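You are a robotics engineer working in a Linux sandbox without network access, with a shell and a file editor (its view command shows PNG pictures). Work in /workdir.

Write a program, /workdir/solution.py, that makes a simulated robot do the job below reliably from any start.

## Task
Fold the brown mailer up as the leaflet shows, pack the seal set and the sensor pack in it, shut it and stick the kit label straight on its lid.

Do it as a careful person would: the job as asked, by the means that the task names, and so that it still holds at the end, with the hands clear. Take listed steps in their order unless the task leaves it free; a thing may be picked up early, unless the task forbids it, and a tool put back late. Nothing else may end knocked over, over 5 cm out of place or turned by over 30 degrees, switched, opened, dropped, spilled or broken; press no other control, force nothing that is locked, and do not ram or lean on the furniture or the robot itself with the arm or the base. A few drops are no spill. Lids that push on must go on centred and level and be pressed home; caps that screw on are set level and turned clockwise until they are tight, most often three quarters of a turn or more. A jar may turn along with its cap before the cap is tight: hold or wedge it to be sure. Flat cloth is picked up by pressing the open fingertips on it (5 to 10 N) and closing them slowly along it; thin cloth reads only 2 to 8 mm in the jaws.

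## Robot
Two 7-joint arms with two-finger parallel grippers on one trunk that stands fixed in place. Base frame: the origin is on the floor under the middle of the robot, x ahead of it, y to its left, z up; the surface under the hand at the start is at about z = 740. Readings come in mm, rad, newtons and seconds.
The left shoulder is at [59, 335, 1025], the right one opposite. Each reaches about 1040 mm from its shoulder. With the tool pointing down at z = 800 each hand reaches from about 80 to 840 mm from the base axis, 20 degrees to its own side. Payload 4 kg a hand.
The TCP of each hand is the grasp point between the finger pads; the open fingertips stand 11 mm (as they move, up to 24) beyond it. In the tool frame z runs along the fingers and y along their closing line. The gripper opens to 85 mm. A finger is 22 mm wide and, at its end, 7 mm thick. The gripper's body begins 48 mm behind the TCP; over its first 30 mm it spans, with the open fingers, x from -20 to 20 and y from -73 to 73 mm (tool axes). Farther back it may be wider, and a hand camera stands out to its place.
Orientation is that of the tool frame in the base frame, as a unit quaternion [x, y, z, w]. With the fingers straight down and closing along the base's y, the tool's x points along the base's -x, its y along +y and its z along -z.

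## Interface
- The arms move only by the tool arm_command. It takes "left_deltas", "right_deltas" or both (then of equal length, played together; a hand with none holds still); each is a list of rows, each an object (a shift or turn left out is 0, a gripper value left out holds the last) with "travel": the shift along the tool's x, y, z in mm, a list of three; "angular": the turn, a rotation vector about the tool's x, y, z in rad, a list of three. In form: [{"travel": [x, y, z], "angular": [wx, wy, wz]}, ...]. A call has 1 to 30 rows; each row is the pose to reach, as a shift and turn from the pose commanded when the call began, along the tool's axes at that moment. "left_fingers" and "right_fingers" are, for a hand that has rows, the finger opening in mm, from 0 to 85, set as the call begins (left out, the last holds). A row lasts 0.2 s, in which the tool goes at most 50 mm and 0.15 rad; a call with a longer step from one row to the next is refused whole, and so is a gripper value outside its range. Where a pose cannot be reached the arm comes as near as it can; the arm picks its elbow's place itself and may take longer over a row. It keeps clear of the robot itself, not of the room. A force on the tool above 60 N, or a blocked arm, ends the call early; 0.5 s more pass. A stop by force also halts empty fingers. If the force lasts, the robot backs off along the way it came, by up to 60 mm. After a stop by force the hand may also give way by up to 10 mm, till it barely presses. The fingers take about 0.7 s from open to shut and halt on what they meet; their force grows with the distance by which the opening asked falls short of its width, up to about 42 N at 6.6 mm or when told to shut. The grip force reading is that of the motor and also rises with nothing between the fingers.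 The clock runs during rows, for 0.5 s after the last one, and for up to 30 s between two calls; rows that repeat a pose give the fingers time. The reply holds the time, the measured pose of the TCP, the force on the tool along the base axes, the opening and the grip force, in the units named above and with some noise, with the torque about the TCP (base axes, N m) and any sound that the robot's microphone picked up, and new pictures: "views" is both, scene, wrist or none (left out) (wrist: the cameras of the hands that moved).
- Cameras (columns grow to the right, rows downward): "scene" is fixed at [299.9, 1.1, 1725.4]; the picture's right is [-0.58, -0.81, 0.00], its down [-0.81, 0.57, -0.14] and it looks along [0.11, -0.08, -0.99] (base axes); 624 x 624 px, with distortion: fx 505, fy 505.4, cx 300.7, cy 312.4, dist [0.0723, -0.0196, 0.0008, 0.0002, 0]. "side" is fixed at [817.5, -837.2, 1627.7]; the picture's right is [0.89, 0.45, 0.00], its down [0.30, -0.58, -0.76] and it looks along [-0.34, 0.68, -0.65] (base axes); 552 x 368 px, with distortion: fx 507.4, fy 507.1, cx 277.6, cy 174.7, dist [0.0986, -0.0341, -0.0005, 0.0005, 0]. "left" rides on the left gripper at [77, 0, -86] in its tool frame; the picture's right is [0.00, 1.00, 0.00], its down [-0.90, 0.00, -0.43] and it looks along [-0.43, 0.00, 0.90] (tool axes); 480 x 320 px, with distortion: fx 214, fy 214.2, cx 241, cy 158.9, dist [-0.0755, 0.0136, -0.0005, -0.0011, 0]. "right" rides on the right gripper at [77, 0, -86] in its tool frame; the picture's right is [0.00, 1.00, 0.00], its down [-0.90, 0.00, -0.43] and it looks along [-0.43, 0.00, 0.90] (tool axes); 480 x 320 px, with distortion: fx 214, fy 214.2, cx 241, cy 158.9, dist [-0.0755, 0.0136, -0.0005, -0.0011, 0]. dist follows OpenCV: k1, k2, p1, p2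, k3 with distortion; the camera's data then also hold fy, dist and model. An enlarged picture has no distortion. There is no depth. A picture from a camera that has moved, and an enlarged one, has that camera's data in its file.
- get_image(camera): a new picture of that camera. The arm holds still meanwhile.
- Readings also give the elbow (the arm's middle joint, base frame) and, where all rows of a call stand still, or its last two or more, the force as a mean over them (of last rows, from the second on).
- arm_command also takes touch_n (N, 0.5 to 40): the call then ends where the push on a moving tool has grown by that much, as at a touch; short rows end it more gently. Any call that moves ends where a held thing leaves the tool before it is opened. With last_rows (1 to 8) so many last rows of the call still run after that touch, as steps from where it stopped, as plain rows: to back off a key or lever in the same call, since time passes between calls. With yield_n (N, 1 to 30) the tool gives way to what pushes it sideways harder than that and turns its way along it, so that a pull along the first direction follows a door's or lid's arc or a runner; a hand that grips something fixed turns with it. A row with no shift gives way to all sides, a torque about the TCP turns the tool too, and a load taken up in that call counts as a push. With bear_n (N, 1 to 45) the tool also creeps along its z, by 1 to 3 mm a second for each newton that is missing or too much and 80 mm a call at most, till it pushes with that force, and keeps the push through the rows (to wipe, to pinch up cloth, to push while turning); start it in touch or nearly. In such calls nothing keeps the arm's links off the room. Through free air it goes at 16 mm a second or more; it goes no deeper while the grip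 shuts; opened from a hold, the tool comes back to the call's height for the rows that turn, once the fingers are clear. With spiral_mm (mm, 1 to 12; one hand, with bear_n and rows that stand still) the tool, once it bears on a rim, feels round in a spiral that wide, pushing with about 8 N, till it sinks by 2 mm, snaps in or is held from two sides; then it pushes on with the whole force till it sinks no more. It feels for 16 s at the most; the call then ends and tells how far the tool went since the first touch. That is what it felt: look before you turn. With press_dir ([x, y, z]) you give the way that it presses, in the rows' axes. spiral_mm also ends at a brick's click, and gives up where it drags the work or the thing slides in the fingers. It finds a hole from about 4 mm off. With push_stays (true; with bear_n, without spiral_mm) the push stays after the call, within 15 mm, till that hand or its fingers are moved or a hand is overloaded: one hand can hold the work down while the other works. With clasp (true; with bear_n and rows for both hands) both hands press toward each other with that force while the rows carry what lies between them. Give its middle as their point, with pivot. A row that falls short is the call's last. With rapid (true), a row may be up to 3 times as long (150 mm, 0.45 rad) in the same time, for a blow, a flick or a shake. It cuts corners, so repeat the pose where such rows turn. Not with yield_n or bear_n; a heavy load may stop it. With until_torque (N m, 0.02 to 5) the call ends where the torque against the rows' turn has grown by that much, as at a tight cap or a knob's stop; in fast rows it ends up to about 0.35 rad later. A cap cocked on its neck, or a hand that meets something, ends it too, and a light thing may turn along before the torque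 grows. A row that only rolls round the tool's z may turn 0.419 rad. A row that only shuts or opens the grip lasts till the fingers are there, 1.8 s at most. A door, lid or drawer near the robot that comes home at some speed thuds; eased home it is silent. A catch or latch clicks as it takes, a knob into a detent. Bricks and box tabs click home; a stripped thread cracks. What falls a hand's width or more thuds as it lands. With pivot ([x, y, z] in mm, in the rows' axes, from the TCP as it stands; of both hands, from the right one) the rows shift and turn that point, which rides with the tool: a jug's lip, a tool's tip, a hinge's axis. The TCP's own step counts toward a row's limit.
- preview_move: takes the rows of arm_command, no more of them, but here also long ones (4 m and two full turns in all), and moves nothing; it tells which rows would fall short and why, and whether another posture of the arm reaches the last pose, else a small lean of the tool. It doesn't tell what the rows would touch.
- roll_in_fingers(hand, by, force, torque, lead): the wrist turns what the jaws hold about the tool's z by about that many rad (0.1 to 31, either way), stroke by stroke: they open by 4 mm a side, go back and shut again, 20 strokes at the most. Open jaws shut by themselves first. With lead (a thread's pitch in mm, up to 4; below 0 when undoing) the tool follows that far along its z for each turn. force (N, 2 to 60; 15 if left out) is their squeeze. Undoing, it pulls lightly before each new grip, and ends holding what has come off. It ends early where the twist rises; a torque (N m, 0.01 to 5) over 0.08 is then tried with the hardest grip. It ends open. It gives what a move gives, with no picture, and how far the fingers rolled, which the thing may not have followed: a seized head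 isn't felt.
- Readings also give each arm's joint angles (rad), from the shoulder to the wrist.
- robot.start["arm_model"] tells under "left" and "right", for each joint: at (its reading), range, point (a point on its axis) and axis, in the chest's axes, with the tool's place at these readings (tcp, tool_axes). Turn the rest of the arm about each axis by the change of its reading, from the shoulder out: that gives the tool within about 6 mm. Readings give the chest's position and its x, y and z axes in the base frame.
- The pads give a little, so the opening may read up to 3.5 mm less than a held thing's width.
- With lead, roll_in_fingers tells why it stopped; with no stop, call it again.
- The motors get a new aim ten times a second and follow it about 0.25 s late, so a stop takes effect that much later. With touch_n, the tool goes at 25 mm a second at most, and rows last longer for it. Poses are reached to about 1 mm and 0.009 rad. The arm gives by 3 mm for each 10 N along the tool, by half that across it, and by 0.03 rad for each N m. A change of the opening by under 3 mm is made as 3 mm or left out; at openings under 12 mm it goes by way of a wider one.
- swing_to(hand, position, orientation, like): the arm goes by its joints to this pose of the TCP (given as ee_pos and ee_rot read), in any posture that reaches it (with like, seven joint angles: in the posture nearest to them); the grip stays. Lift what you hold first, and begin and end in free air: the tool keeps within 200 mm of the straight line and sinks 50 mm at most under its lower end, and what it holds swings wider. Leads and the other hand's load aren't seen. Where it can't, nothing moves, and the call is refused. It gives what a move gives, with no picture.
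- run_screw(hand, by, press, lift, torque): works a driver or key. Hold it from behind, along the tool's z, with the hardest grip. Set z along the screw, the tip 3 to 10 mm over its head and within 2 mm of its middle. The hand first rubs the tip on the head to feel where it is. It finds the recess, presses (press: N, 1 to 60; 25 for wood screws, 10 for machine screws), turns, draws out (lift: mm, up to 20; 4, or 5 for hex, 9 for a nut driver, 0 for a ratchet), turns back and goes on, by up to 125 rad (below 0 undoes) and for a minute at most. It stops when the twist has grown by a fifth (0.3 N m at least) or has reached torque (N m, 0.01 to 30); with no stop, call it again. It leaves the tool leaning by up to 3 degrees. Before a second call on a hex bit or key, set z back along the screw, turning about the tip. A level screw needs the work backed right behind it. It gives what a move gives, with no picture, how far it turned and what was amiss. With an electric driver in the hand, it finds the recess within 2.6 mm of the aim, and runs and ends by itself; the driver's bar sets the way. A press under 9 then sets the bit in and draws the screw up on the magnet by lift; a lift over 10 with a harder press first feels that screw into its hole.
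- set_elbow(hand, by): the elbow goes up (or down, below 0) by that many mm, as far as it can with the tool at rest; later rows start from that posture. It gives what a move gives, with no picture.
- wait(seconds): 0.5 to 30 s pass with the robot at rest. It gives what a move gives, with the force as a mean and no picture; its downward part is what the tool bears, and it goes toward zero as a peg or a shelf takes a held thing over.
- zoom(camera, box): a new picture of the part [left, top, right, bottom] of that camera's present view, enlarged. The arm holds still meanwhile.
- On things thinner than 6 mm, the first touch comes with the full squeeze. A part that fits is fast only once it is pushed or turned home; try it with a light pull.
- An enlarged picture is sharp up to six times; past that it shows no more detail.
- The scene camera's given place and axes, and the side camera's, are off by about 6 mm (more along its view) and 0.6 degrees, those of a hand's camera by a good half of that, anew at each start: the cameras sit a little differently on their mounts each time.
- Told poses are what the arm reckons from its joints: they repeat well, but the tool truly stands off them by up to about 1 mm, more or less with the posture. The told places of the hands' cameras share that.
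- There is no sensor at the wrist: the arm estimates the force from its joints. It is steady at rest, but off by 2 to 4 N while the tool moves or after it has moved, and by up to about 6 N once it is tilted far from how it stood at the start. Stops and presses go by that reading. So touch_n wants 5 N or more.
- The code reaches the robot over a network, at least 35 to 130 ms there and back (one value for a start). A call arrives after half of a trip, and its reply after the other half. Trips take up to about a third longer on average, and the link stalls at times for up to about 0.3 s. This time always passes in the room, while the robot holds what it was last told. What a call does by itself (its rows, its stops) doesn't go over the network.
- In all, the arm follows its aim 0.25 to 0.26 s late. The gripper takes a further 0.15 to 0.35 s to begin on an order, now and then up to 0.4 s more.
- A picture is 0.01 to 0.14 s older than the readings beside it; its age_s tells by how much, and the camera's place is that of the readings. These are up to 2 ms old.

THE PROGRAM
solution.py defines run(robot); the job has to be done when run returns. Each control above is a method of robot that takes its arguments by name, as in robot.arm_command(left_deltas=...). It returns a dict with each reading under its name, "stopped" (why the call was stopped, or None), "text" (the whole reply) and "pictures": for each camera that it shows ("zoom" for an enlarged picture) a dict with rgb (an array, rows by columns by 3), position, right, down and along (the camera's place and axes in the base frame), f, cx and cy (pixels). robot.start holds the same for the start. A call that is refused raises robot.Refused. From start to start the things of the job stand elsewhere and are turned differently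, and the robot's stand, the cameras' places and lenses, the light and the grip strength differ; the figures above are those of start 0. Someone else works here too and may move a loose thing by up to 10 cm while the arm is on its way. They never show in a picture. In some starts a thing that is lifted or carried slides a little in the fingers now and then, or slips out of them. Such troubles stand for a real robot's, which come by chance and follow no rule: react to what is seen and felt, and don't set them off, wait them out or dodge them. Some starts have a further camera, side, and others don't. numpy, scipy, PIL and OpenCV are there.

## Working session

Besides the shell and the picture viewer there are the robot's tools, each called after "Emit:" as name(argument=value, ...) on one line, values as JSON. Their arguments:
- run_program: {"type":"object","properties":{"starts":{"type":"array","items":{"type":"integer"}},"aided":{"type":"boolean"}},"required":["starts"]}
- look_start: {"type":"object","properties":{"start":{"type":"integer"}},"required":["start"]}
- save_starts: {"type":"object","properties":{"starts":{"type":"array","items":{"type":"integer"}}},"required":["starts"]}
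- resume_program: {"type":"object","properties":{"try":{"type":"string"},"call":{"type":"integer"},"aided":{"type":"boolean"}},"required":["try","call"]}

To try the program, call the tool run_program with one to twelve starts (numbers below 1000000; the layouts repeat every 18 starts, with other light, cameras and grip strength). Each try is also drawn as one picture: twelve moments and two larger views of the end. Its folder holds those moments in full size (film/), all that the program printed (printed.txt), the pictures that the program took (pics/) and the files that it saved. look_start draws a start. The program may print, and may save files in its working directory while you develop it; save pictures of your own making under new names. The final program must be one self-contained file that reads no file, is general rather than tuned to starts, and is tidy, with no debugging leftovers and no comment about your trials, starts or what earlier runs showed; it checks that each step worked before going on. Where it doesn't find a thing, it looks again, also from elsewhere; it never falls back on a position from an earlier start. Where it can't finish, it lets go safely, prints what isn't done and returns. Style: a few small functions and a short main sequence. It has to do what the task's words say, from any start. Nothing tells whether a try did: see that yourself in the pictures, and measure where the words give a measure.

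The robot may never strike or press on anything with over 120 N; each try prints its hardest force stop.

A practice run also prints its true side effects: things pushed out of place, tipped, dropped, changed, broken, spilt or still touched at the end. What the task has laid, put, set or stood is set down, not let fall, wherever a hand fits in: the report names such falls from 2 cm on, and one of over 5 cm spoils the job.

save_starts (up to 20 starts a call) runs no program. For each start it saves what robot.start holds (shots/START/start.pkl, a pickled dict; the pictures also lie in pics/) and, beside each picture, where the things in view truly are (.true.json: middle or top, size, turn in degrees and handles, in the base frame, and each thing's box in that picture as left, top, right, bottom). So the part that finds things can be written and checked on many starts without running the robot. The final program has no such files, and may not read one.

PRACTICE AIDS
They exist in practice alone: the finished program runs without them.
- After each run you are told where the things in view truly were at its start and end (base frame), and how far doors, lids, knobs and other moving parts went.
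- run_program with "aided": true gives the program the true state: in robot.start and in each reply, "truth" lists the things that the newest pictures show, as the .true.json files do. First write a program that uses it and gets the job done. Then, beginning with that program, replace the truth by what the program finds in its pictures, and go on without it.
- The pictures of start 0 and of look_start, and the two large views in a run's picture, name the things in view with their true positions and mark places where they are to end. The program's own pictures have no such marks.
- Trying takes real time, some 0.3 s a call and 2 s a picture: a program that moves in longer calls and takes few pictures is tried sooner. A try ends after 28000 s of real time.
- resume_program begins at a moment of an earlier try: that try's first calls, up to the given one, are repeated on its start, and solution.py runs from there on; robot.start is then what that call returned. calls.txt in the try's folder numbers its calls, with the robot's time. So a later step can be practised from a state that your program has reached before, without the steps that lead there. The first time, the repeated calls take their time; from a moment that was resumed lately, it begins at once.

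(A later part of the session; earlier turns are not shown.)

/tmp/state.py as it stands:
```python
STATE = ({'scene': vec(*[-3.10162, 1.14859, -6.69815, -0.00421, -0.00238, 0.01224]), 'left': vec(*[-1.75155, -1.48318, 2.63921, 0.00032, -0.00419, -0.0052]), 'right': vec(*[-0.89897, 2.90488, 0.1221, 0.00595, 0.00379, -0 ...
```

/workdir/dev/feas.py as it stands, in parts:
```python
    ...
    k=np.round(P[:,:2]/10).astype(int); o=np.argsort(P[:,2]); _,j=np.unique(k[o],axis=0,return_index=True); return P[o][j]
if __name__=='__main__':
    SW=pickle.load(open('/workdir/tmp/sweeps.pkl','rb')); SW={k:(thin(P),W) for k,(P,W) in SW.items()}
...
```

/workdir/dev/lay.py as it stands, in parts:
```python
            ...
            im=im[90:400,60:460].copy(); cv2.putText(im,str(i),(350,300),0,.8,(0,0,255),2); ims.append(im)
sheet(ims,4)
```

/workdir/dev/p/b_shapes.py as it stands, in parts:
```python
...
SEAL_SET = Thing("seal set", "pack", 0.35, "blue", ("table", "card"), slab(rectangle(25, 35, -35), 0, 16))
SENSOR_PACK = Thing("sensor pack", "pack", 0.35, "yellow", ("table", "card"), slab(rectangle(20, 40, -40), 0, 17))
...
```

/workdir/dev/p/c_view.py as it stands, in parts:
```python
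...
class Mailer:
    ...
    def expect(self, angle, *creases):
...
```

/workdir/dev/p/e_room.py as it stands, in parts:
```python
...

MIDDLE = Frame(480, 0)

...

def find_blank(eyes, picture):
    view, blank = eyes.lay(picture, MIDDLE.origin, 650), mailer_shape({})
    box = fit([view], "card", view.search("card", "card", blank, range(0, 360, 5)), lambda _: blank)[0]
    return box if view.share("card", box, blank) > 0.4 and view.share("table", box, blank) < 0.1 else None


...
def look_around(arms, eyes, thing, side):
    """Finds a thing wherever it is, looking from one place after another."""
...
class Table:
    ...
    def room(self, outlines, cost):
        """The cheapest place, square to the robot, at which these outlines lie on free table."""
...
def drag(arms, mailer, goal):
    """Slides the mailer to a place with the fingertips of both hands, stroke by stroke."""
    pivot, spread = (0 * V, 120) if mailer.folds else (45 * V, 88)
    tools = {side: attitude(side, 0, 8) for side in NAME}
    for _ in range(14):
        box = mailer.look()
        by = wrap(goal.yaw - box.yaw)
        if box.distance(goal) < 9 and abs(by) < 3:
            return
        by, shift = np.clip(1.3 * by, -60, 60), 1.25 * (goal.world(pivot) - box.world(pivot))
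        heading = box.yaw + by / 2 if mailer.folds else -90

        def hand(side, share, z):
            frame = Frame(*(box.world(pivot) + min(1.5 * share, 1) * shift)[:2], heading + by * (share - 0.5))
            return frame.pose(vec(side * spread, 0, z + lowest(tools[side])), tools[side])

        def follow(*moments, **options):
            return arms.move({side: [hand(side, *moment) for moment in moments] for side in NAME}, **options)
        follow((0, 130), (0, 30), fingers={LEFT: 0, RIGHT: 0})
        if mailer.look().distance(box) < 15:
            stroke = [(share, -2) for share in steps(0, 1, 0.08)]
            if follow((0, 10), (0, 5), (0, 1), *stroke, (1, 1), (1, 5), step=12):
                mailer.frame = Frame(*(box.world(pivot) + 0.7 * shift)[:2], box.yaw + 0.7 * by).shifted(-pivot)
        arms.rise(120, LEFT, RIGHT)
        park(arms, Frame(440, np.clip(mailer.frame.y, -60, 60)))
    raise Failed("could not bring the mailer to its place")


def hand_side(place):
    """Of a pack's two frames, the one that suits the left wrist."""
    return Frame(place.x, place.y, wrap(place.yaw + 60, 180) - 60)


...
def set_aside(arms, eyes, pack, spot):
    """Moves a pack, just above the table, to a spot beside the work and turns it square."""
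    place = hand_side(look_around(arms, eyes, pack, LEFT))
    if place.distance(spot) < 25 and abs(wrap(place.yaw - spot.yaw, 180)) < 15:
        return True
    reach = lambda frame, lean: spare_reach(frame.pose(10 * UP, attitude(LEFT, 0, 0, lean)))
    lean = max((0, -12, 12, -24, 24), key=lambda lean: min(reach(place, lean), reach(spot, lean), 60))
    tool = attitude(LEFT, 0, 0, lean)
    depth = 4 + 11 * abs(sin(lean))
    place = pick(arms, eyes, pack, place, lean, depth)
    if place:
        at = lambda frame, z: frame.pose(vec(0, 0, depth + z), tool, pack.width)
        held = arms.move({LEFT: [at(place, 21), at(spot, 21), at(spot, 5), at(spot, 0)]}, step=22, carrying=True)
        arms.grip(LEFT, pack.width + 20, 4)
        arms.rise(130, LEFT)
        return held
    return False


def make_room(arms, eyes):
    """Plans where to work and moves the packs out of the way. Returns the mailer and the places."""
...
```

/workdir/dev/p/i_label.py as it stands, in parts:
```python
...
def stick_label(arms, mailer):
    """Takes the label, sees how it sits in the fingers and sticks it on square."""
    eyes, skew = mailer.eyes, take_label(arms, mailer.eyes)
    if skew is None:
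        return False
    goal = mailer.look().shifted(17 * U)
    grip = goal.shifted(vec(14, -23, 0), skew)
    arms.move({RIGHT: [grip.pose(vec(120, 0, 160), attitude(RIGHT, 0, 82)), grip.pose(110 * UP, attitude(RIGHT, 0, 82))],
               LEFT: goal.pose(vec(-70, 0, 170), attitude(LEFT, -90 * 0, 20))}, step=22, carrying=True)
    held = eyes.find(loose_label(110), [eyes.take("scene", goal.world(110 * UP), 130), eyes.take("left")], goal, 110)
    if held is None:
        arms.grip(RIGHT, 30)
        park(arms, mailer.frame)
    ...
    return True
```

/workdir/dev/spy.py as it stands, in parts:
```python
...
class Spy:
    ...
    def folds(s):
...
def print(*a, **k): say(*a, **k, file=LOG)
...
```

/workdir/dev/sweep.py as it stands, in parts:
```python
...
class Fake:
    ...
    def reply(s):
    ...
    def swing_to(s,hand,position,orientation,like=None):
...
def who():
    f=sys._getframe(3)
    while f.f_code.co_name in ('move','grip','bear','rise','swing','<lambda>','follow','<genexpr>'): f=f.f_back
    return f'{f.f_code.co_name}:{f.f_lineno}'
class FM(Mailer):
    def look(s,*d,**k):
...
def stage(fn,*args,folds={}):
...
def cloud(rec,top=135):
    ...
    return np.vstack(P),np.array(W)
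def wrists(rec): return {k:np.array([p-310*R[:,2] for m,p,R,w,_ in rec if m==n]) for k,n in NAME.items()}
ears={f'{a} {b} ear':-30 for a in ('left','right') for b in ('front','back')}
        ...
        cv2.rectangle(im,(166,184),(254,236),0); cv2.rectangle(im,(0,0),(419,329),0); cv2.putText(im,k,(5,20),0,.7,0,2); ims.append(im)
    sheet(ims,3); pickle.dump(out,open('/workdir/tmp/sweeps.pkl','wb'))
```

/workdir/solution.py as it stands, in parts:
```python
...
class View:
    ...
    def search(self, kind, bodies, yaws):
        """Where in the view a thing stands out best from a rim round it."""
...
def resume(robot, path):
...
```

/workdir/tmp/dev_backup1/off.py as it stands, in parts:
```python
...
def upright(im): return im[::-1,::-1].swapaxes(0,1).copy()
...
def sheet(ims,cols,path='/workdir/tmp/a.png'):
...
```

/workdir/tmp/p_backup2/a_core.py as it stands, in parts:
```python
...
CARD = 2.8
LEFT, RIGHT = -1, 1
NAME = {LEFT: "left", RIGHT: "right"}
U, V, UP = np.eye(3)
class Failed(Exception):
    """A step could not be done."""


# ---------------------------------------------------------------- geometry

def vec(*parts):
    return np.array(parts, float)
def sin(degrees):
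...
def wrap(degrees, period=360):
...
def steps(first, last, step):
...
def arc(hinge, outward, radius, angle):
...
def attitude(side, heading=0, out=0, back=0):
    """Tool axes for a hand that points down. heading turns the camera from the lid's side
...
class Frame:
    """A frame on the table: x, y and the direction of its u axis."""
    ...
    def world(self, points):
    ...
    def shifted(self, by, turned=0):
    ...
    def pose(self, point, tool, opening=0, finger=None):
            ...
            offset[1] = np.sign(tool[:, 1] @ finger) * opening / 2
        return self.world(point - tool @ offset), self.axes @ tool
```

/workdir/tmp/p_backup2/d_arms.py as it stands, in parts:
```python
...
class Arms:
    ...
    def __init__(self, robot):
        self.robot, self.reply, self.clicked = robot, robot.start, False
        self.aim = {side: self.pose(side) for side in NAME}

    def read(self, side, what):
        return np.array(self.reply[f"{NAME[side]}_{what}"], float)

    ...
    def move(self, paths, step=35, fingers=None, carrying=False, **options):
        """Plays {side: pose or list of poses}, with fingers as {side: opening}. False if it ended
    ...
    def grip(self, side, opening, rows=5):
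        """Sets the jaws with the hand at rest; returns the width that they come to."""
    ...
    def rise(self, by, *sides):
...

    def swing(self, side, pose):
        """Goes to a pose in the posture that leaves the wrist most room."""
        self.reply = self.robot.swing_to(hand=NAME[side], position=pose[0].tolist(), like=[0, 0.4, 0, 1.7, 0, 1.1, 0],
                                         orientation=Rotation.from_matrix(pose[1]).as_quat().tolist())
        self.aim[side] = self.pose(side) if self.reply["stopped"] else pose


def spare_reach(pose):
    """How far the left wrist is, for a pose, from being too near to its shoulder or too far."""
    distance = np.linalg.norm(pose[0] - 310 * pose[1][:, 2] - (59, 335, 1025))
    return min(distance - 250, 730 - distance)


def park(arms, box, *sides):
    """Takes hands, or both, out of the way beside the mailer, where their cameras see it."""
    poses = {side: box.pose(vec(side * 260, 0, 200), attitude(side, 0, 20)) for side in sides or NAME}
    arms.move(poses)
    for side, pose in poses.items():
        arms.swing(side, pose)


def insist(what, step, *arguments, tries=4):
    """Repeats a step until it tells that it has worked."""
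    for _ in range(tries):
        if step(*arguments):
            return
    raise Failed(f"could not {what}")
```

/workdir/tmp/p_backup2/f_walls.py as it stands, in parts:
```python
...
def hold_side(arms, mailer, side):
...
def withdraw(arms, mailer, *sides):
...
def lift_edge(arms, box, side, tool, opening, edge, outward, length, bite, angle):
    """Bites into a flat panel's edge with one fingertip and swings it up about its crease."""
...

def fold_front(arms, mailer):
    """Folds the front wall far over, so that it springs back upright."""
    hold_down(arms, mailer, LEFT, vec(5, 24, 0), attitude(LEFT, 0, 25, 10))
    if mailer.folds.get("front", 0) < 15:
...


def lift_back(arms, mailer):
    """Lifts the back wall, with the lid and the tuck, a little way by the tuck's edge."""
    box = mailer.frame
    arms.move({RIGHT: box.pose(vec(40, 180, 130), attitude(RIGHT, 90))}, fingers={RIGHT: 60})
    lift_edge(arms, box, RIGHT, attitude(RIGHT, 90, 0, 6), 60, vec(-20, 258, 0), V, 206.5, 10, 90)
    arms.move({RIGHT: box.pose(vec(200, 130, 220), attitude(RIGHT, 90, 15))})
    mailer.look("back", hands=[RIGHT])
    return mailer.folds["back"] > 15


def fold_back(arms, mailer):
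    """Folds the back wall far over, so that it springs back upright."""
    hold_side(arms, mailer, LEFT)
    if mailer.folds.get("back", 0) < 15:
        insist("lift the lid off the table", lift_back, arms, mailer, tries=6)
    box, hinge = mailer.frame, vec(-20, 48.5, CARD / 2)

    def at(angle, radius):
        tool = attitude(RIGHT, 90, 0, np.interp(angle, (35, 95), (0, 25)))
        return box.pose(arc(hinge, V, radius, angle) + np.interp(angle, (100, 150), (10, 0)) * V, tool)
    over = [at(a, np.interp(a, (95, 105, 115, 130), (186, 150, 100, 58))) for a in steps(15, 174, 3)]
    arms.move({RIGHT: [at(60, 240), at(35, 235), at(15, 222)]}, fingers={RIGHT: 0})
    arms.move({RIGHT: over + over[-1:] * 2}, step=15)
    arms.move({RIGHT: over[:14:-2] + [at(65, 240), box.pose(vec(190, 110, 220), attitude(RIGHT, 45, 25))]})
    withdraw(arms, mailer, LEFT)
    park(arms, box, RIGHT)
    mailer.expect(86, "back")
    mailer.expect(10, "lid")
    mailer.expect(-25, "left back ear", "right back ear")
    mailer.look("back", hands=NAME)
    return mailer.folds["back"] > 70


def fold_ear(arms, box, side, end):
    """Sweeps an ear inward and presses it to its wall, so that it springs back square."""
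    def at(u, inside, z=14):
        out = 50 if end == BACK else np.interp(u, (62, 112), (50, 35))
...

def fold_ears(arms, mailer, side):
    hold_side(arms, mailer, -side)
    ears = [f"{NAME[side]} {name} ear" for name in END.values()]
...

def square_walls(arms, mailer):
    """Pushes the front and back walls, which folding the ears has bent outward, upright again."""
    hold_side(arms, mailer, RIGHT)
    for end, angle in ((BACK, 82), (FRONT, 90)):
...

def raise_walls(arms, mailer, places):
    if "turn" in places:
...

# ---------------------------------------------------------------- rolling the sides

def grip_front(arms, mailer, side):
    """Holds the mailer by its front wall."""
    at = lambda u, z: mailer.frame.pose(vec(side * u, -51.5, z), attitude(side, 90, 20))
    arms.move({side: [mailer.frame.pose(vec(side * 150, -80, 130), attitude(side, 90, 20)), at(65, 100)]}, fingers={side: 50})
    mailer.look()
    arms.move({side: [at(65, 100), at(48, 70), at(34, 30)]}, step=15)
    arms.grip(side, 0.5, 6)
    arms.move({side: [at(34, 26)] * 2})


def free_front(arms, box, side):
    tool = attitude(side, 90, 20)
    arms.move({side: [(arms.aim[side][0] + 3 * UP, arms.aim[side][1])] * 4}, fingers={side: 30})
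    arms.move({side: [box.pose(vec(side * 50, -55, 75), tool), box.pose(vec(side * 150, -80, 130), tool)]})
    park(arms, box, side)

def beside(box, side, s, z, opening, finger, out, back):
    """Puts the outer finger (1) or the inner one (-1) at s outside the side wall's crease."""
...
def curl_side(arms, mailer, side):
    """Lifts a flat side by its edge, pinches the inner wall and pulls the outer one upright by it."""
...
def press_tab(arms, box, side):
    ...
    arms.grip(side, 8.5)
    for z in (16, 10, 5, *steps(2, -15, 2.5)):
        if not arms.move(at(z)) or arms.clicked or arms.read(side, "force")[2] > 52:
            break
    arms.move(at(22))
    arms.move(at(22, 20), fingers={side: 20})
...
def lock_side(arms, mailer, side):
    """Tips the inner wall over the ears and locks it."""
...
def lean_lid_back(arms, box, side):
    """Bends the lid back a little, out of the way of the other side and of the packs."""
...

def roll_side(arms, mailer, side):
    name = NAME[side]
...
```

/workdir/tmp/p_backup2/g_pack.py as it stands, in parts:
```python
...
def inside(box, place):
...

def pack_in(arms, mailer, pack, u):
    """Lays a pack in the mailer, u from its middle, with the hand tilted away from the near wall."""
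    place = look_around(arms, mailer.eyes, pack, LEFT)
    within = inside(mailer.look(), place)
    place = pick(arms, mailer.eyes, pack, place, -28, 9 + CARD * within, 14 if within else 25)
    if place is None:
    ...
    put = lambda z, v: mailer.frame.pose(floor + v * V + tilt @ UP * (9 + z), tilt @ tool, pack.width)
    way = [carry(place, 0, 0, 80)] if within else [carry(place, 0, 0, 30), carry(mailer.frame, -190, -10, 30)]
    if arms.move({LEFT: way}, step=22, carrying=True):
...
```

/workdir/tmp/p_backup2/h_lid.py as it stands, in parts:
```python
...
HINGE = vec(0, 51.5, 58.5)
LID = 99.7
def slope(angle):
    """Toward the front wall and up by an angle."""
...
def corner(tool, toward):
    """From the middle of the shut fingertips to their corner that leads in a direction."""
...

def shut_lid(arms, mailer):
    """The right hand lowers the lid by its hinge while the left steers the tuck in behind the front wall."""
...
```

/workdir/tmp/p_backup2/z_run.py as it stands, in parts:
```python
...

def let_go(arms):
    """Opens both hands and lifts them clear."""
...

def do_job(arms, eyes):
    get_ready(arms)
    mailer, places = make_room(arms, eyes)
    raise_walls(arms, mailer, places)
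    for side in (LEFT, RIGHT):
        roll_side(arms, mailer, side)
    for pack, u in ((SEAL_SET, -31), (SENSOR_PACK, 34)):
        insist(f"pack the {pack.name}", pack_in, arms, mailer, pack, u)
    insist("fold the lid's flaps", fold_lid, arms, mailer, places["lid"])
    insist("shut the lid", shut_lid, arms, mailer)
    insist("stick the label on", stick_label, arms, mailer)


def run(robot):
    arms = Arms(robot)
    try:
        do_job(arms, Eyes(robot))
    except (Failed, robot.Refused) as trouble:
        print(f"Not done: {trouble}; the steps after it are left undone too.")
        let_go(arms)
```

```bash
cd /workdir/dev; cp -r p ../tmp/p_backup3; python3 - <<'E'
import re
def sub(f,a,b,n=1):
    s=open(f).read(); assert s.count(a)>=1,(f,a); open(f,'w').write(s.replace(a,b) if n==0 else s.replace(a,b,n))
sub('p/a_core.py','''    """A step could not be done."""
''','''    """A step could not be done."""


class Bumped(Failed):
    """A hand ran into something."""
''')
sub('p/d_arms.py','''            self.aim = {side: self.pose(side) for side in NAME}
        slipped =''','''            self.aim = {side: self.pose(side) for side in NAME}
            if re.search("passed its limit|blocked", self.reply["text"]):
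                raise Bumped("a hand ran into something")
        slipped =''')
s=open('p/d_arms.py').read()
i=s.index('    def swing(self')
s=s[:i]+'''    def swing(self, side, pose):
        """Goes to a pose in the posture that leaves the wrist most room."""
        self.reply = self.robot.swing_to(hand=NAME[side], position=pose[0].tolist(), like=[0, 0.4, 0, 1.7, 0, 1.1, 0],
                                         orientation=Rotation.from_matrix(pose[1]).as_quat().tolist())
        self.aim[side] = self.pose(side) if self.reply["stopped"] else pose

    def relax(self, poses, **options):
        """Shifts the hands as they are turned, then swings them. A wrist that has got bent
        the wrong way is straightened first."""
        self.move({side: (pose[0], self.aim[side][1]) for side, pose in poses.items()}, **options)
        for side, pose in poses.items():
            try:
                self.swing(side, pose)
            except self.robot.Refused:
                straight = MIDDLE.pose(vec(side * 330, 130, 380), attitude(side, 0, 0, -55))
                self.move({side: straight})
                self.swing(side, straight)
                self.swing(side, pose)


def spare_reach(side, pose):
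    """How far the wrist is, for a pose, from being too near to its shoulder or too far."""
    distance = np.linalg.norm(pose[0] - 310 * pose[1][:, 2] - (59, -335 * side, 1025))
    return min(distance - 250, 730 - distance)


def park(arms, box, *sides):
    """Takes hands, or both, out of the way beside the mailer, where their cameras see it."""
    arms.relax({side: box.pose(vec(side * 260, 0, 200), attitude(side, 0, 20)) for side in sides or NAME})


def get_ready(arms):
    """Both hands high beside the work, with their cameras looking back at it."""
    arms.relax({side: MIDDLE.pose(vec(side * 290, -30, 290), attitude(side)) for side in NAME}, fingers={LEFT: 0, RIGHT: 0})


def let_go(arms):
    """Opens both hands and lifts them clear."""
    for side in NAME:
        arms.grip(side, min(float(arms.read(side, "grip_width")) + 25, 85))
    arms.rise(130, LEFT, RIGHT)


def insist(what, step, arms, *arguments):
    """Repeats a step until it tells that it has worked."""
    for _ in range(5):
        try:
            if step(arms, *arguments):
                return
        except Bumped:
            let_go(arms)
            get_ready(arms)
    raise Failed(f"could not {what}")


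'''
open('p/d_arms.py','w').write(s)
s=open('p/e_room.py').read()
s=s[:s.index('MIDDLE = Frame')]+s[s.index('def find_blank'):]
s=s.replace('spare_reach(frame.pose','spare_reach(LEFT, frame.pose').replace('np.clip(mailer.frame.y, -60, 60)','np.clip(mailer.frame.y, -60, 130)')
open('p/e_room.py','w').write(s)
sub('p/a_core.py','''        return self.world(point - tool @ offset), self.axes @ tool

''','''        return self.world(point - tool @ offset), self.axes @ tool


MIDDLE = Frame(480, 0)

''')
s=open('p/z_run.py').read()
s=s[:s.index('def let_go')]+s[s.index('def do_job'):]
open('p/z_run.py','w').write(s)
E
cat > t2.py <<'E'
def run(robot):
    arms, eyes, mailer = resume(robot, STATE)
    park(arms, mailer.frame)
    say(open('joints.txt').read()); say(open('log.txt').read())
E
./st.sh 056_start3 342 t2.py; python3 -c "import ast;ast.parse(open('/workdir/solution.py').read())"; sed -n '343,347p' ../runs/056_start3/calls.txt; grep -E '^34[3-7] ' ../runs/056_start3/joints.txt
```

```text
343 625.1 s arm_command
344 628.3 s arm_command
345 630.0 s arm_command
346 631.4 s arm_command
347 635.1 s arm_command
343 pack_in:928 l [402. -13. 829.] 0.75 0.56 -0.24 2.22 -1.16 -0.38 0.26 F[-2. -1.  1.] w39 | r [ 412. -269.  963.] -0.27 0.24 -0.17 1.95 -0.36 1.02 0.28 F[-1.  2.  2.] w0 |
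344 pack_in:929 l [408. -27. 776.] 0.71 0.74 -0.32 2.19 -0.97 -0.51 0.07 F[-1. -0.  0.] w39 | r [ 412. -269.  963.] -0.27 0.24 -0.17 1.95 -0.36 1.02 0.28 F[-1.  2.  2.] w0 |
345 pack_in:930 l [408. -27. 776.] 0.71 0.74 -0.32 2.19 -0.97 -0.51 0.07 F[-1. -0.  0.] w48 | r [ 412. -269.  963.] -0.27 0.24 -0.17 1.95 -0.36 1.02 0.28 F[-1.  2.  2.] w0 |
346 pack_in:932 l [383.  -2. 863.] 0.87 0.43 -0.10 2.26 -1.38 -0.28 0.43 F[-1. -1. -0.] w48 | r [ 412. -269.  963.] -0.27 0.24 -0.17 1.95 -0.36 1.02 0.28 F[-1.  2.  2.] w0 |
347 park:472 l [421. 267. 964.] -1.02 0.77 -1.52 1.89 -2.63 -1.09 2.52 F[-0. -1. -1.] w48 | r [ 412. -269.  963.] -0.27 0.24 -0.17 1.95 -0.36 1.02 0.28 F[-2.  3.  1.] w0 |
```

Emit:
resume_program(try="056_start3", call=347, aided=true)

```text
start 3: the program ran to its end; ended at 643 s after 4 calls; force stops 1, the hardest at 66 N; side effects: none; picture: runs/057_start3/film.png
truly, at the start (base frame, mm): brown mailer middle [340.0, -116.0, 741.0], turned -103.0 degrees; seal set middle [569.0, 50.0, 748.0], turned -91.0 degrees; brown mailer inside top [344.0, -117.0, 743.0], turned -103.0 degrees; sensor pack middle [483.0, 130.0, 748.0], turned -122.0 degrees; kit label middle [465.0, -415.0, 815.0], turned -127.0 degrees; brown mailer left inner wall middle [380.0, 59.0, 741.0], turned to -0.0 degrees (shut 90.0, open 0.0); brown mailer left wall top middle [373.0, 29.0, 741.0], turned to -0.0 degrees (shut 90.0, open 0.0); brown mailer left back ear middle [440.0, -29.0, 741.0], turned to 0.0 degrees (shut 90.0, open 0.0); brown mailer left outer wall middle [366.0, -2.0, 741.0], turned to -0.0 degrees (shut 90.0, open 0.0); brown mailer left lid wing middle [517.0, -56.0, 741.0], turned to 0.0 degrees (shut 90.0, open 0.0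); label dispenser middle [533.0, -466.0, 797.0], turned -127.0 degrees; brown mailer left front ear middle [287.0, 6.0, 741.0], turned to -0.0 degrees (shut 90.0, open 0.0); brown mailer right lid wing middle [473.0, -247.0, 741.0], turned to 0.0 degrees (shut 90.0, open 0.0); brown mailer right back ear middle [393.0, -239.0, 741.0], turned to 0.0 degrees (shut 90.0, open 0.0); brown mailer back wall middle [418.0, -134.0, 741.0], turned to -0.0 degrees (shut 90.0, open 0.0); brown mailer right inner wall middle [300.0, -292.0, 741.0], turned to -0.0 degrees (shut 90.0, open 0.0)
truly, at the end (base frame, mm): brown mailer middle [441.0, -199.0, 741.0], turned -83.0 degrees; seal set middle [410.0, 35.0, 748.0], turned -165.0 degrees; brown mailer inside top [445.0, -198.0, 743.0], turned -83.0 degrees; sensor pack middle [419.0, -34.0, 748.0], turned 179.0 degrees; kit label middle [465.0, -415.0, 815.0], turned -127.0 degrees; brown mailer tuck flap middle [531.0, -188.0, 918.0], turned to 1.1 degrees (shut 90.0, open 0.0); brown mailer right inner wall middle [453.0, -299.0, 803.0], turned to 68.9 degrees (shut 90.0, open 0.0); brown mailer right lid wing middle [530.0, -287.0, 845.0], turned to 0.1 degrees (shut 90.0, open 0.0); brown mailer lid middle [519.0, -190.0, 845.0], turned to 8.9 degrees (shut 90.0, open 0.0); brown mailer right wall top middle [456.0, -323.0, 788.0], turned to 36.6 degrees (shut 90.0, open 0.0); brown mailer right front ear middle [418.0, -289.0, 772.0], turned to 85.0 degrees (shut 90.0, open 0.0); brown mailer right back ear middle [490.0, -281.0, 774.0], turned to 84.6 degrees (shut 90.0, open 0.0); brown mailer front wall middle [386.0, -205.0, 769.0], turned to 80.7 degrees (shut 90.0, open 0.0); brown mailer right outer wall middle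 [454.0, -305.0, 763.0], turned to 49.5 degrees (shut 90.0, open 0.0); brown mailer back wall middle [502.0, -192.0, 769.0], turned to 71.3 degrees (shut 90.0, open 0.0); brown mailer left lid wing middle [508.0, -93.0, 845.0], turned to 1.0 degrees (shut 90.0, open 0.0)
truly, parts that move: brown mailer left inner wall turns from 90 (shut) to 0 (open) degrees: -0 at the start, -0 to 110.7 on the way, 63.5 at the end; brown mailer left wall top turns from 90 (shut) to 0 (open) degrees: -0 at the start, -1.6 to 14.9 on the way, 1.5 at the end; brown mailer left back ear turns from 90 (shut) to 0 (open) degrees: 0 at the start, -37.8 to 169.7 on the way, 85.3 at the end; brown mailer left outer wall turns from 90 (shut) to 0 (open) degrees: -0 at the start, -4 to 90.5 on the way, 41.3 at the end; brown mailer left lid wing turns from 90 (shut) to 0 (open) degrees: 0 at the start, 0 to 1.1 on the way, 1 at the end; brown mailer left front ear turns from 90 (shut) to 0 (open) degrees: -0 at the start, -42.3 to 168.9 on the way, 85 at the end; brown mailer right lid wing turns from 90 (shut) to 0 (open) degrees: 0 at the start, 0 to 0.3 on the way, 0.1 at the end; brown mailer right back ear turns from 90 (shut) to 0 (open) degrees: 0 at the start, -37.8 to 168.1 on the way, 84.6 at the end
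2 relax:477 l [423. 268. 961.] -1.01 0.78 -1.51 1.89 -2.62 -1.09 2.52 F[-1. -0.  1.] w48 | r [ 412. -270.  963.] -0.30 0.24 -0.20 1.95 -0.35 1.02 0.28 F[-2. -0.  0.] w0 |
3 relax:480 l [422. 266. 963.] -0.31 0.27 -0.24 1.91 -0.33 1.03 0.28 F[-1.  0.  1.] w48 | r [ 412. -270.  963.] -0.30 0.24 -0.20 1.95 -0.35 1.02 0.28 F[-1.  1. -1.] w0 |
4 relax:480 l [422. 266. 963.] -0.31 0.27 -0.24 1.91 -0.33 1.03 0.28 F[-0.  0.  1.] w48 | r [ 411. -270.  963.] -0.30 0.24 -0.20 1.95 -0.35 1.02 0.28 F[-1.  1. -0.] w0 |
```

View /workdir/runs/057_start3/film.png

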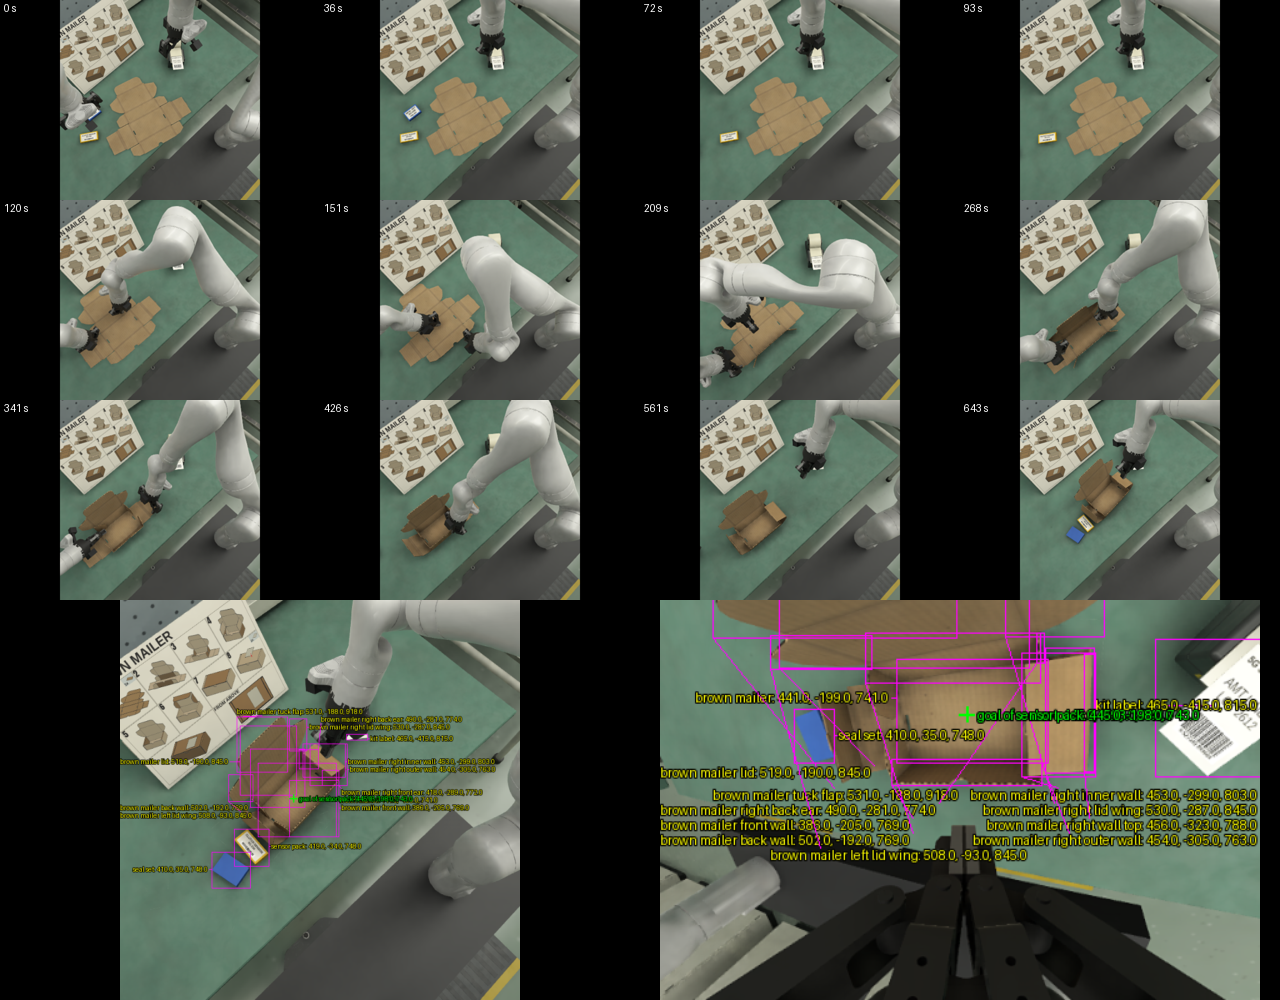

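```bash
cd /workdir; grep -v "^ *$" runs/056_start3/log.txt | cut -c1-200 | head -70; ls runs/057_start3 runs/057_start3/film
```

```text
 #20 make_room:641 kit  (461,-415,-128) err[-4.2  0.1 -1.4]
places turn(388,0,-90) front(402,0,-90) back(385,0,-90) sides(415,0,-90) lid(435,0,-90)
 #44 look_around:524 sens (484,126,-37) err[ 1.  -4.  -5.2]
 #92 t174 fold_front:710 (414,-6,270) err[ 0.4 -1.  -0.2] front~80 | lfe=-34 rfe=-34
 #113 t212 lift_back:720 (382,0,269) err[ 0.6 -0.7 -0.2] back~3 | F=80 lid=6 lfe=-34
 #121 t229 lift_back:720 (379,-0,269) err[ 1.  -0.8 -0.2] back~29 | F=80 B=23 lid=11 lfe=-34
 #135 t264 fold_back:743 (376,0,268) err[ 0.3 -1.7 -0. ] back~85 | lfe=-34 rfe=-34 lbe=-23 rbe=-23
 #164 t313 fold_ears:767 (415,0,269) err[ 0.8 -1.3  0. ] right front ear~73 right back ear~75 | lfe=-33 rfe=76 lbe=-23 rbe=83
 #184 t351 fold_ears:767 (416,0,269) err[ 0.8 -1.  -0.2] left front ear~73 left back ear~86 | lfe=78 rfe=76 lbe=85 rbe=83
 #204 t382 square_walls:782 (416,-0,269) err[ 0.6 -1.3  0.1] front~81 back~83 | lfe=78 rfe=76 lbe=85 rbe=83
 #227 t425 curl_side:846 (417,0,269) err[ 0.7 -0.9 -0.2] left outer~43 | F=89 B=80 lid=8 lfe=89 rfe=77 lbe=85 rbe=83
   !#241 press_tab:861 heard: click
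 #277 t514 curl_side:846 (417,-1,269) err[ 0.  -1.1 -0.1] right outer~42 | F=90 B=88 lfe=89 rfe=88 lbe=89 rbe=84 lO=90 lT=80 lI=99
   !#286 press_tab:861 heard: click | stopped in row 3 (right hand): left
 #325 look_around:524 sens None err
 #328 look_around:524 sens None err
 #331 look_around:524 sens None err
Not done: it found no way there; nothing moved; the steps after it are left undone too.
runs/057_start3:
calls.txt
film
film.png
joints.txt
log.txt
pics
printed.txt
solution.py

runs/057_start3/film:
00_0s.png
01_36s.png
02_72s.png
03_93s.png
04_120s.png
05_151s.png
06_209s.png
07_268s.png
08_341s.png
09_426s.png
10_561s.png
11_643s.png
```

```bash
cd /workdir/dev; python3 - <<'E'
def sub(f,a,b,n=1):
    s=open(f).read(); assert s.count(a)>=1,(f,a); open(f,'w').write(s.replace(a,b) if n==0 else s.replace(a,b,n))
def cut(f,a,b,new):
    s=open(f).read(); i=s.index(a); j=s.index(b,i) if b else len(s); open(f,'w').write(s[:i]+new+s[j:])
f='p/f_walls.py'
sub(f,'''def fold_front(arms, mailer):
    """Folds the front wall far over, so that it springs back upright."""
''','''def fold_front(arms, mailer, place):
    """Folds the front wall far over, so that it springs back upright."""
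    drag(arms, mailer, place)
''')
cut(f,'def lift_back','def fold_ear(','''def lift_back(arms, mailer):
    """Lifts the back wall, with the lid and the tuck, a little way by the tuck's edge."""
    box = mailer.frame
    arms.move({LEFT: box.pose(vec(-40, 180, 130), attitude(LEFT, 90))}, fingers={LEFT: 60})
    lift_edge(arms, box, LEFT, attitude(LEFT, 90, 0, 6), 60, vec(20, 258, 0), V, 206.5, 10, 90)
    arms.move({LEFT: box.pose(vec(-200, 130, 220), attitude(LEFT, 90, 15))})
    mailer.look("back", hands=[LEFT])
    return mailer.folds["back"] > 15


def push_back_over(arms, box):
    def at(angle, radius):
        point = arc(vec(20, 48.5, CARD / 2), V, radius, angle) + np.interp(angle, (100, 150), (10, 0)) * V
        return box.pose(point, attitude(LEFT, 90, 0, np.interp(angle, (35, 95), (0, 25))))
    over = [at(a, np.interp(a, (95, 105, 115, 130), (186, 150, 100, 58))) for a in steps(15, 174, 3)]
    arms.move({LEFT: [at(60, 240), at(35, 235), at(15, 222)]}, fingers={LEFT: 0})
    arms.move({LEFT: over + over[-1:] * 2}, step=15)
    arms.move({LEFT: over[:14:-2] + [at(65, 240), box.pose(vec(-190, 110, 220), attitude(LEFT, 45, 25))]})


def fold_back(arms, mailer, place):
    """Folds the back wall far over, so that it springs back upright."""
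    drag(arms, mailer, place)
    hold_side(arms, mailer, RIGHT)
    if mailer.folds.get("back", 0) > 15 or any(lift_back(arms, mailer) for _ in range(3)):
        push_back_over(arms, mailer.frame)
        mailer.expect(86, "back")
        mailer.expect(10, "lid")
        mailer.expect(-25, "left back ear", "right back ear")
    withdraw(arms, mailer, RIGHT)
    park(arms, mailer.frame, LEFT)
    mailer.look("back", hands=NAME)
    return mailer.folds["back"] > 70


''')
sub(f,'''def fold_ears(arms, mailer, side):
''','''def fold_ears(arms, mailer, place, side):
    drag(arms, mailer, place)
''')
sub(f,'''def square_walls(arms, mailer):
    """Pushes the front and back walls, which folding the ears has bent outward, upright again."""
''','''def square_walls(arms, mailer, place):
    """Pushes the front and back walls, which folding the ears has bent outward, upright again."""
    drag(arms, mailer, place)
''')
cut(f,'def raise_walls','def free_front','''# ---------------------------------------------------------------- rolling the sides

def grip_front(arms, mailer, place, side):
    """Takes the mailer by its front wall, slides it to a place and holds it there."""
    tool = attitude(side, 90, 20)
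    at = lambda frame, u, z: frame.pose(vec(side * u, -51.5, z), tool)
    box = mailer.look()
    arms.move({side: [box.pose(vec(side * 150, -80, 130), tool), at(box, 65, 100)]}, fingers={side: 50})
    box = mailer.look()
    arms.move({side: [at(box, 65, 100), at(box, 48, 70), at(box, 34, 30)]}, step=15)
    arms.grip(side, 0.5, 6)
    arms.move({side: [at(place, 34, 30)] + [at(place, 34, 26)] * 2}, step=12)
    mailer.frame = place


''')
sub(f,'''def beside(''','''def bring(arms, mailer, place):
    """Returns the frame of the open mailer, after sliding it to its place if it isn't there."""
    box = mailer.look()
    if box.distance(place) > 25 or abs(wrap(box.yaw - place.yaw)) > 8:
        side = RIGHT if box.y + place.y > 0 else LEFT
        grip_front(arms, mailer, place, side)
        free_front(arms, place, side)
        mailer.look()
    return mailer.frame


def beside(''')
sub(f,'''    for z in (16, 10, 5, *steps(2, -15, 2.5)):
        if not arms.move(at(z)) or arms.clicked or arms.read(side, "force")[2] > 52:
            break
''','''    with suppress(Bumped):
        for z in (16, 10, 5, *steps(2, -15, 2.5)):
            if not arms.move(at(z)) or arms.clicked or arms.read(side, "force")[2] > 52:
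                break
''')
sub('p/a_core.py','import re\n','import re\nfrom contextlib import suppress\n')
cut(f,'def roll_side',None,'''def roll_side(arms, mailer, place, side):
    """Rolls a side over the ears and locks it, while the other hand holds the front wall."""
    name = NAME[side]
    grip_front(arms, mailer, place, -side)
    raised = mailer.folds.get(f"{name} outer", 0) > 25 or any(curl_side(arms, mailer, side) for _ in range(3))
    locked = raised and lock_side(arms, mailer, side)
    if locked:
        lean_lid_back(arms, mailer.frame, side)
        mailer.folds.update({f"{name} outer": 90, f"{name} top": 81, f"{name} inner": 98, "front": 90, "back": 89, "lid": 0})
    park(arms, mailer.frame, side)
    free_front(arms, mailer.frame, -side)
    mailer.look(*[] if locked else [f"{name} outer"], hands=NAME)
    return locked


''')
f='p/g_pack.py'
sub(f,'def pack_in(arms, mailer, pack, u):','def pack_in(arms, mailer, station, pack, u):')
sub(f,'''    place = look_around(arms, mailer.eyes, pack, LEFT)
    within = inside(mailer.look(), place)
''','''    box, place = bring(arms, mailer, station), look_around(arms, mailer.eyes, pack, LEFT)
    within = inside(box, place)
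''')
sub(f,'carry(mailer.frame, -190, -10, 30)','carry(box, -205, 25, 30)')
f='p/h_lid.py'
cut(f,'def shut_lid',None,'''def shut_lid(arms, mailer, place):
    """The left hand lowers the lid by its hinge while the right steers the tuck in behind the front wall."""
    def clamp(lid, behind=0, above=0):
        lean = 12.3 + 0.93 * lid
        return box.pose(vec(6, 49.5 + 3.8 * sin(lean) + behind, 51 + above), attitude(LEFT, 90, 20, lean), 60, V)

    def tuck(lid, bend, radius, gap=0, lean=-17):
        tool, normal = attitude(RIGHT, 0, 22, lean), slope(lid - bend + 90)
        point = HINGE + LID * slope(lid) + radius * slope(lid - bend) + (CARD / 2 + gap) * normal
        return box.pose(point - corner(tool, V - UP), tool)
    box = bring(arms, mailer, place)
    arms.move({RIGHT: [box.pose(vec(160, 20, 230), attitude(RIGHT, 30, 25)), tuck(80, 55, 13, 50, 0)],
               LEFT: box.pose(vec(-190, 110, 170), attitude(LEFT, 90, 25, 25))}, fingers={RIGHT: 0, LEFT: 60})
    arms.move({RIGHT: [tuck(a, 55, 13, np.interp(a, (55, 80), (0, 10)), 0) for a in steps(80, 34, 4)]}, step=10)
    arms.move({LEFT: [clamp(36, 50, 50), clamp(36, 25, 10)]})
    arms.move({LEFT: clamp(37)}, step=8)
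    arms.move({RIGHT: [tuck(40, 50, 13, 10, 0), tuck(40, 50, 36, 10)]})
    arms.move({RIGHT: [tuck(41, a, np.interp(a, (60, 120), (36, 33))) for a in steps(50, 123, 8)]}, step=8)
    for lid, bend, radius in ((30, 123, 33), (22, 114, 29)):
        arms.move({LEFT: [clamp(lid - 3)] * 2, RIGHT: tuck(lid, bend, radius)}, step=5)
    arms.move({RIGHT: tuck(22, 114, 25, 20)}, step=5)
    for lid in (10, 3, -3):
        arms.move({LEFT: [clamp(lid)] * 2}, step=5)
    arms.move({RIGHT: box.pose(vec(160, -50, 160), attitude(RIGHT, 0, 22)), LEFT: [clamp(5, 8), clamp(5, 20, 100)]})
    park(arms, box)
    mailer.expect(90, "lid", "tuck")
    mailer.look("lid", hands=NAME)
    return mailer.folds["lid"] > 80


''')
sub('p/i_label.py','attitude(LEFT, -90 * 0, 20)','attitude(LEFT, 0, 20)')
cut('p/z_run.py','def do_job','def run','''def do_job(arms, eyes):
    get_ready(arms)
    mailer, places = make_room(arms, eyes)
    for what, step, place, *details in (
            ("turn the mailer round", turn_round, "turn"),
            ("fold the front wall", fold_front, "front"),
            ("fold the back wall", fold_back, "back"),
            ("fold the right ears in", fold_ears, "ears", RIGHT),
            ("fold the left ears in", fold_ears, "ears", LEFT),
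            ("set the walls upright", square_walls, "ears"),
            ("lock the right side", roll_side, "ears", RIGHT),
            ("lock the left side", roll_side, "box", LEFT),
            ("pack the seal set", pack_in, "box", SEAL_SET, -31),
            ("pack the sensor pack", pack_in, "box", SENSOR_PACK, 34),
            ("fold the lid's flaps", fold_lid, "lid"),
            ("shut the lid", shut_lid, "lid")):
        insist(what, step, arms, mailer, places[place], *details)
    insist("stick the label on", stick_label, arms, mailer)


''')
f='p/e_room.py'
sub(f,'''def hand_side(''','''def turn_round(arms, mailer, place):
    """A mailer that lies askew is turned where its lid has room to swing."""
    if abs(wrap(mailer.frame.yaw - place.yaw)) > 50:
        drag(arms, mailer, place)
    return True


def hand_side(''')
s=open('sweep.py').read()
i=s.index('STAGES='); j=s.index("if __name__")
s=s[:i]+'''drag=lambda *a:None; B0=Frame(420,0)
class FE:
    def take(s,*a): return None
    def find(s,thing,pics,near,r): return B0.shifted(vec(-300,100,0)) if near is MIDDLE else near
def label_stage(arms,m):
    global take_label
    take_label=lambda *a:-10; m.eyes=FE(); arms.move({RIGHT:B0.pose(vec(250,0,200),attitude(RIGHT,0,82))}); arms.robot.rec.clear()
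    stick_label(arms,m)
def pack_stage(arms,m,*a):
    global look_around,pick
    m.eyes=FE(); look_around=lambda *a:B0.shifted(vec(-300,100,0)); pick=lambda arms,e,p,place,*a:place
    pack_in(arms,m,B0,SEAL_SET,-31); pack_in(arms,m,B0,SENSOR_PACK,34)
STAGES={'front':lambda:stage(fold_front,B0),'back':lambda:stage(fold_back,B0),'earsR':lambda:stage(fold_ears,B0,RIGHT,folds=ears),'earsL':lambda:stage(fold_ears,B0,LEFT,folds=ears),
 'square':lambda:stage(square_walls,B0,folds=dict(front=80,back=80)),'rollR':lambda:stage(roll_side,B0,RIGHT),'rollL':lambda:stage(roll_side,B0,LEFT),'pack':lambda:stage(pack_stage),'flaps':lambda:stage(fold_lid,B0),'shut':lambda:stage(shut_lid,B0),'label':lambda:stage(label_stage)}
'''+s[j:]
s=s.replace("sheet(ims,3)","sheet(ims,4)").replace("f.f_code.co_name in ('move',","f.f_code.co_name in ('relax','move',")
s=s.replace("def wrists(rec): return {k:np.array([p-310*R[:,2] for m,p,R,w,_ in rec if m==n])","def wrists(rec): return {k:np.array([p-310*R[:,2] for m,p,R,w,who in rec if m==n and not who.startswith('park')])")
open('sweep.py','w').write(s)
E
python3 sweep.py && python3 feas.py 0 1 5 8 10 13 17 && echo ok
```

```text
ok
```

View /workdir/tmp/a.png

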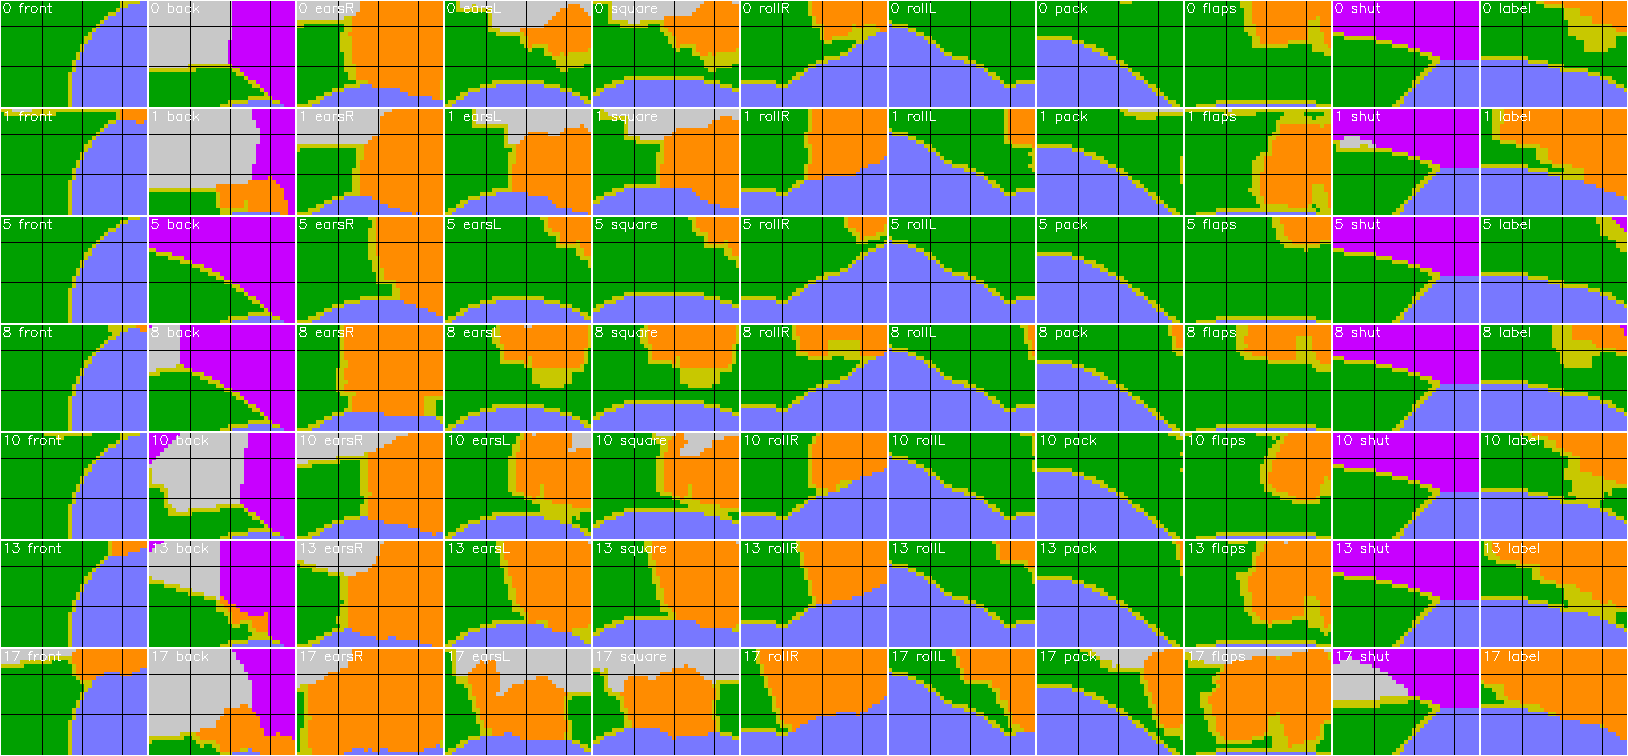

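```bash
cd /workdir/dev; cat > crit.py <<'E'
exec(open('sweep.py').read().split("if __name__")[0])
from collections import Counter
for k,f in STAGES.items():
    rec=[r for r in f() if not r[4].startswith('park')]; near=Counter(); far=Counter()
    for x in (340,400,460):
        for y in (20,100,180):
            b=Frame(x,y); d=[np.linalg.norm(b.world(p-310*R[:,2])-(59,335 if n=='left' else -335,1025)) for n,p,R,w,_ in rec]
            for c,j,ok in ((near,np.argmin(d),min(d)<285),(far,np.argmax(d),max(d)>690)):
                n,p,R,w,who_=rec[j]
                if ok: c[(n[0],*np.int32(p-310*R[:,2]).tolist(),who_)]+=1
    P,W=cloud(rec,125); R=P[P[:,0]>60]
    print(k,'\n near',*near,'\n far',*far,'\n right sweep',*[f'v{v}:{R[abs(R[:,1]-v)<20][:,0].max(initial=0):.0f}' for v in range(-120,301,40)])
    P,W=cloud(rec,265); q=P[:,1]-0.5*P[:,2]; j=q.argmax(); print(' leaflet',q[j].round(),P[j].round(),W[j])
E
python3 crit.py
```

```text
front 
 near ('r', 108, -261, 305, 'fold_front:740') 
 far 
 right sweep v-120:168 v-80:168 v-40:168 v0:89 v40:0 v80:0 v120:0 v160:0 v200:0 v240:0 v280:0
 leaflet 87.0 [-62. 139. 103.] hold_down:702
back 
 near 
 far ('l', 20, 238, 537, 'push_back_over:765') 
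 right sweep v-120:0 v-80:210 v-40:236 v0:294 v40:236 v80:210 v120:0 v160:0 v200:77 v240:77 v280:77
 leaflet 282.0 [ 34. 303.  42.] lift_edge:720
earsR 
 near ('r', 336, -40, 310, 'fold_ear:792') ('r', 348, -40, 335, 'fold_ear:792') 
 far 
 right sweep v-120:261 v-80:261 v-40:262 v0:296 v40:316 v80:316 v120:316 v160:312 v200:322 v240:0 v280:0
 leaflet 180.0 [221. 217.  74.] fold_ear:792
earsL 
 near ('l', -320, -40, 294, 'fold_ear:792') ('l', -303, -40, 278, 'fold_ear:792') 
 far 
 right sweep v-120:0 v-80:210 v-40:236 v0:294 v40:236 v80:210 v120:0 v160:0 v200:0 v240:0 v280:0
 leaflet 180.0 [-221.  217.   74.] fold_ear:792
square 
 near ('l', -313, -55, 303, 'square_walls:818') ('l', -282, -55, 294, 'square_walls:818') 
 far 
 right sweep v-120:0 v-80:210 v-40:236 v0:294 v40:236 v80:210 v120:0 v160:0 v200:0 v240:0 v280:0
 leaflet 159.0 [-163.  217.  116.] square_walls:818
rollR 
 near ('r', 235, -118, 339, 'curl_side:879') ('l', -148, -51, 340, 'grip_front:837') 
 far 
 right sweep v-120:197 v-80:233 v-40:293 v0:293 v40:232 v80:234 v120:0 v160:0 v200:0 v240:0 v280:0
 leaflet 19.0 [89. 30. 23.] press_tab:903
rollL 
 near ('l', -235, -118, 339, 'curl_side:879') ('l', -84, -193, 278, 'press_tab:899') 
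 far 
 right sweep v-120:134 v-80:169 v-40:169 v0:91 v40:0 v80:0 v120:0 v160:0 v200:0 v240:0 v280:0
 leaflet 19.0 [-96.  30.  23.] press_tab:903
pack 
 near ('l', -205, -131, 323, 'pack_in:972') ('l', -182, -151, 351, 'pack_in:975') ('l', -160, -170, 377, 'pack_in:975') ('l', -193, -141, 337, 'pack_in:975') ('l', -171, -161, 364, 'pack_in:975') ('l', -160, -171, 378, 'pack_in:975') 
 far 
 right sweep v-120:0 v-80:69 v-40:79 v0:75 v40:0 v80:0 v120:0 v160:0 v200:0 v240:0 v280:0
 leaflet 95.0 [-307.  111.   32.] pack_in:972
flaps 
 near 
 far 
 right sweep v-120:0 v-80:0 v-40:103 v0:238 v40:255 v80:277 v120:277 v160:0 v200:0 v240:0 v280:0
 leaflet 87.0 [-142.  156.  139.] pinch_wing:1010
shut 
 near ('r', 174, -126, 403, 'shut_lid:1073') 
 far ('l', -106, 302, 338, 'shut_lid:1064') 
 right sweep v-120:85 v-80:91 v-40:91 v0:0 v40:0 v80:0 v120:0 v160:0 v200:0 v240:0 v280:0
 leaflet 177.0 [-127.  309.  265.] shut_lid:1064
label 
 near ('r', 416, -90, 252, 'lay_label:1119') ('r', 469, -100, 289, 'lay_label:1119') ('r', 496, -105, 308, 'lay_label:1119') 
 far 
 right sweep v-120:411 v-80:418 v-40:422 v0:317 v40:247 v80:0 v120:0 v160:0 v200:0 v240:0 v280:0
 leaflet 17.0 [ 16.  88. 142.] lay_label:1122
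```

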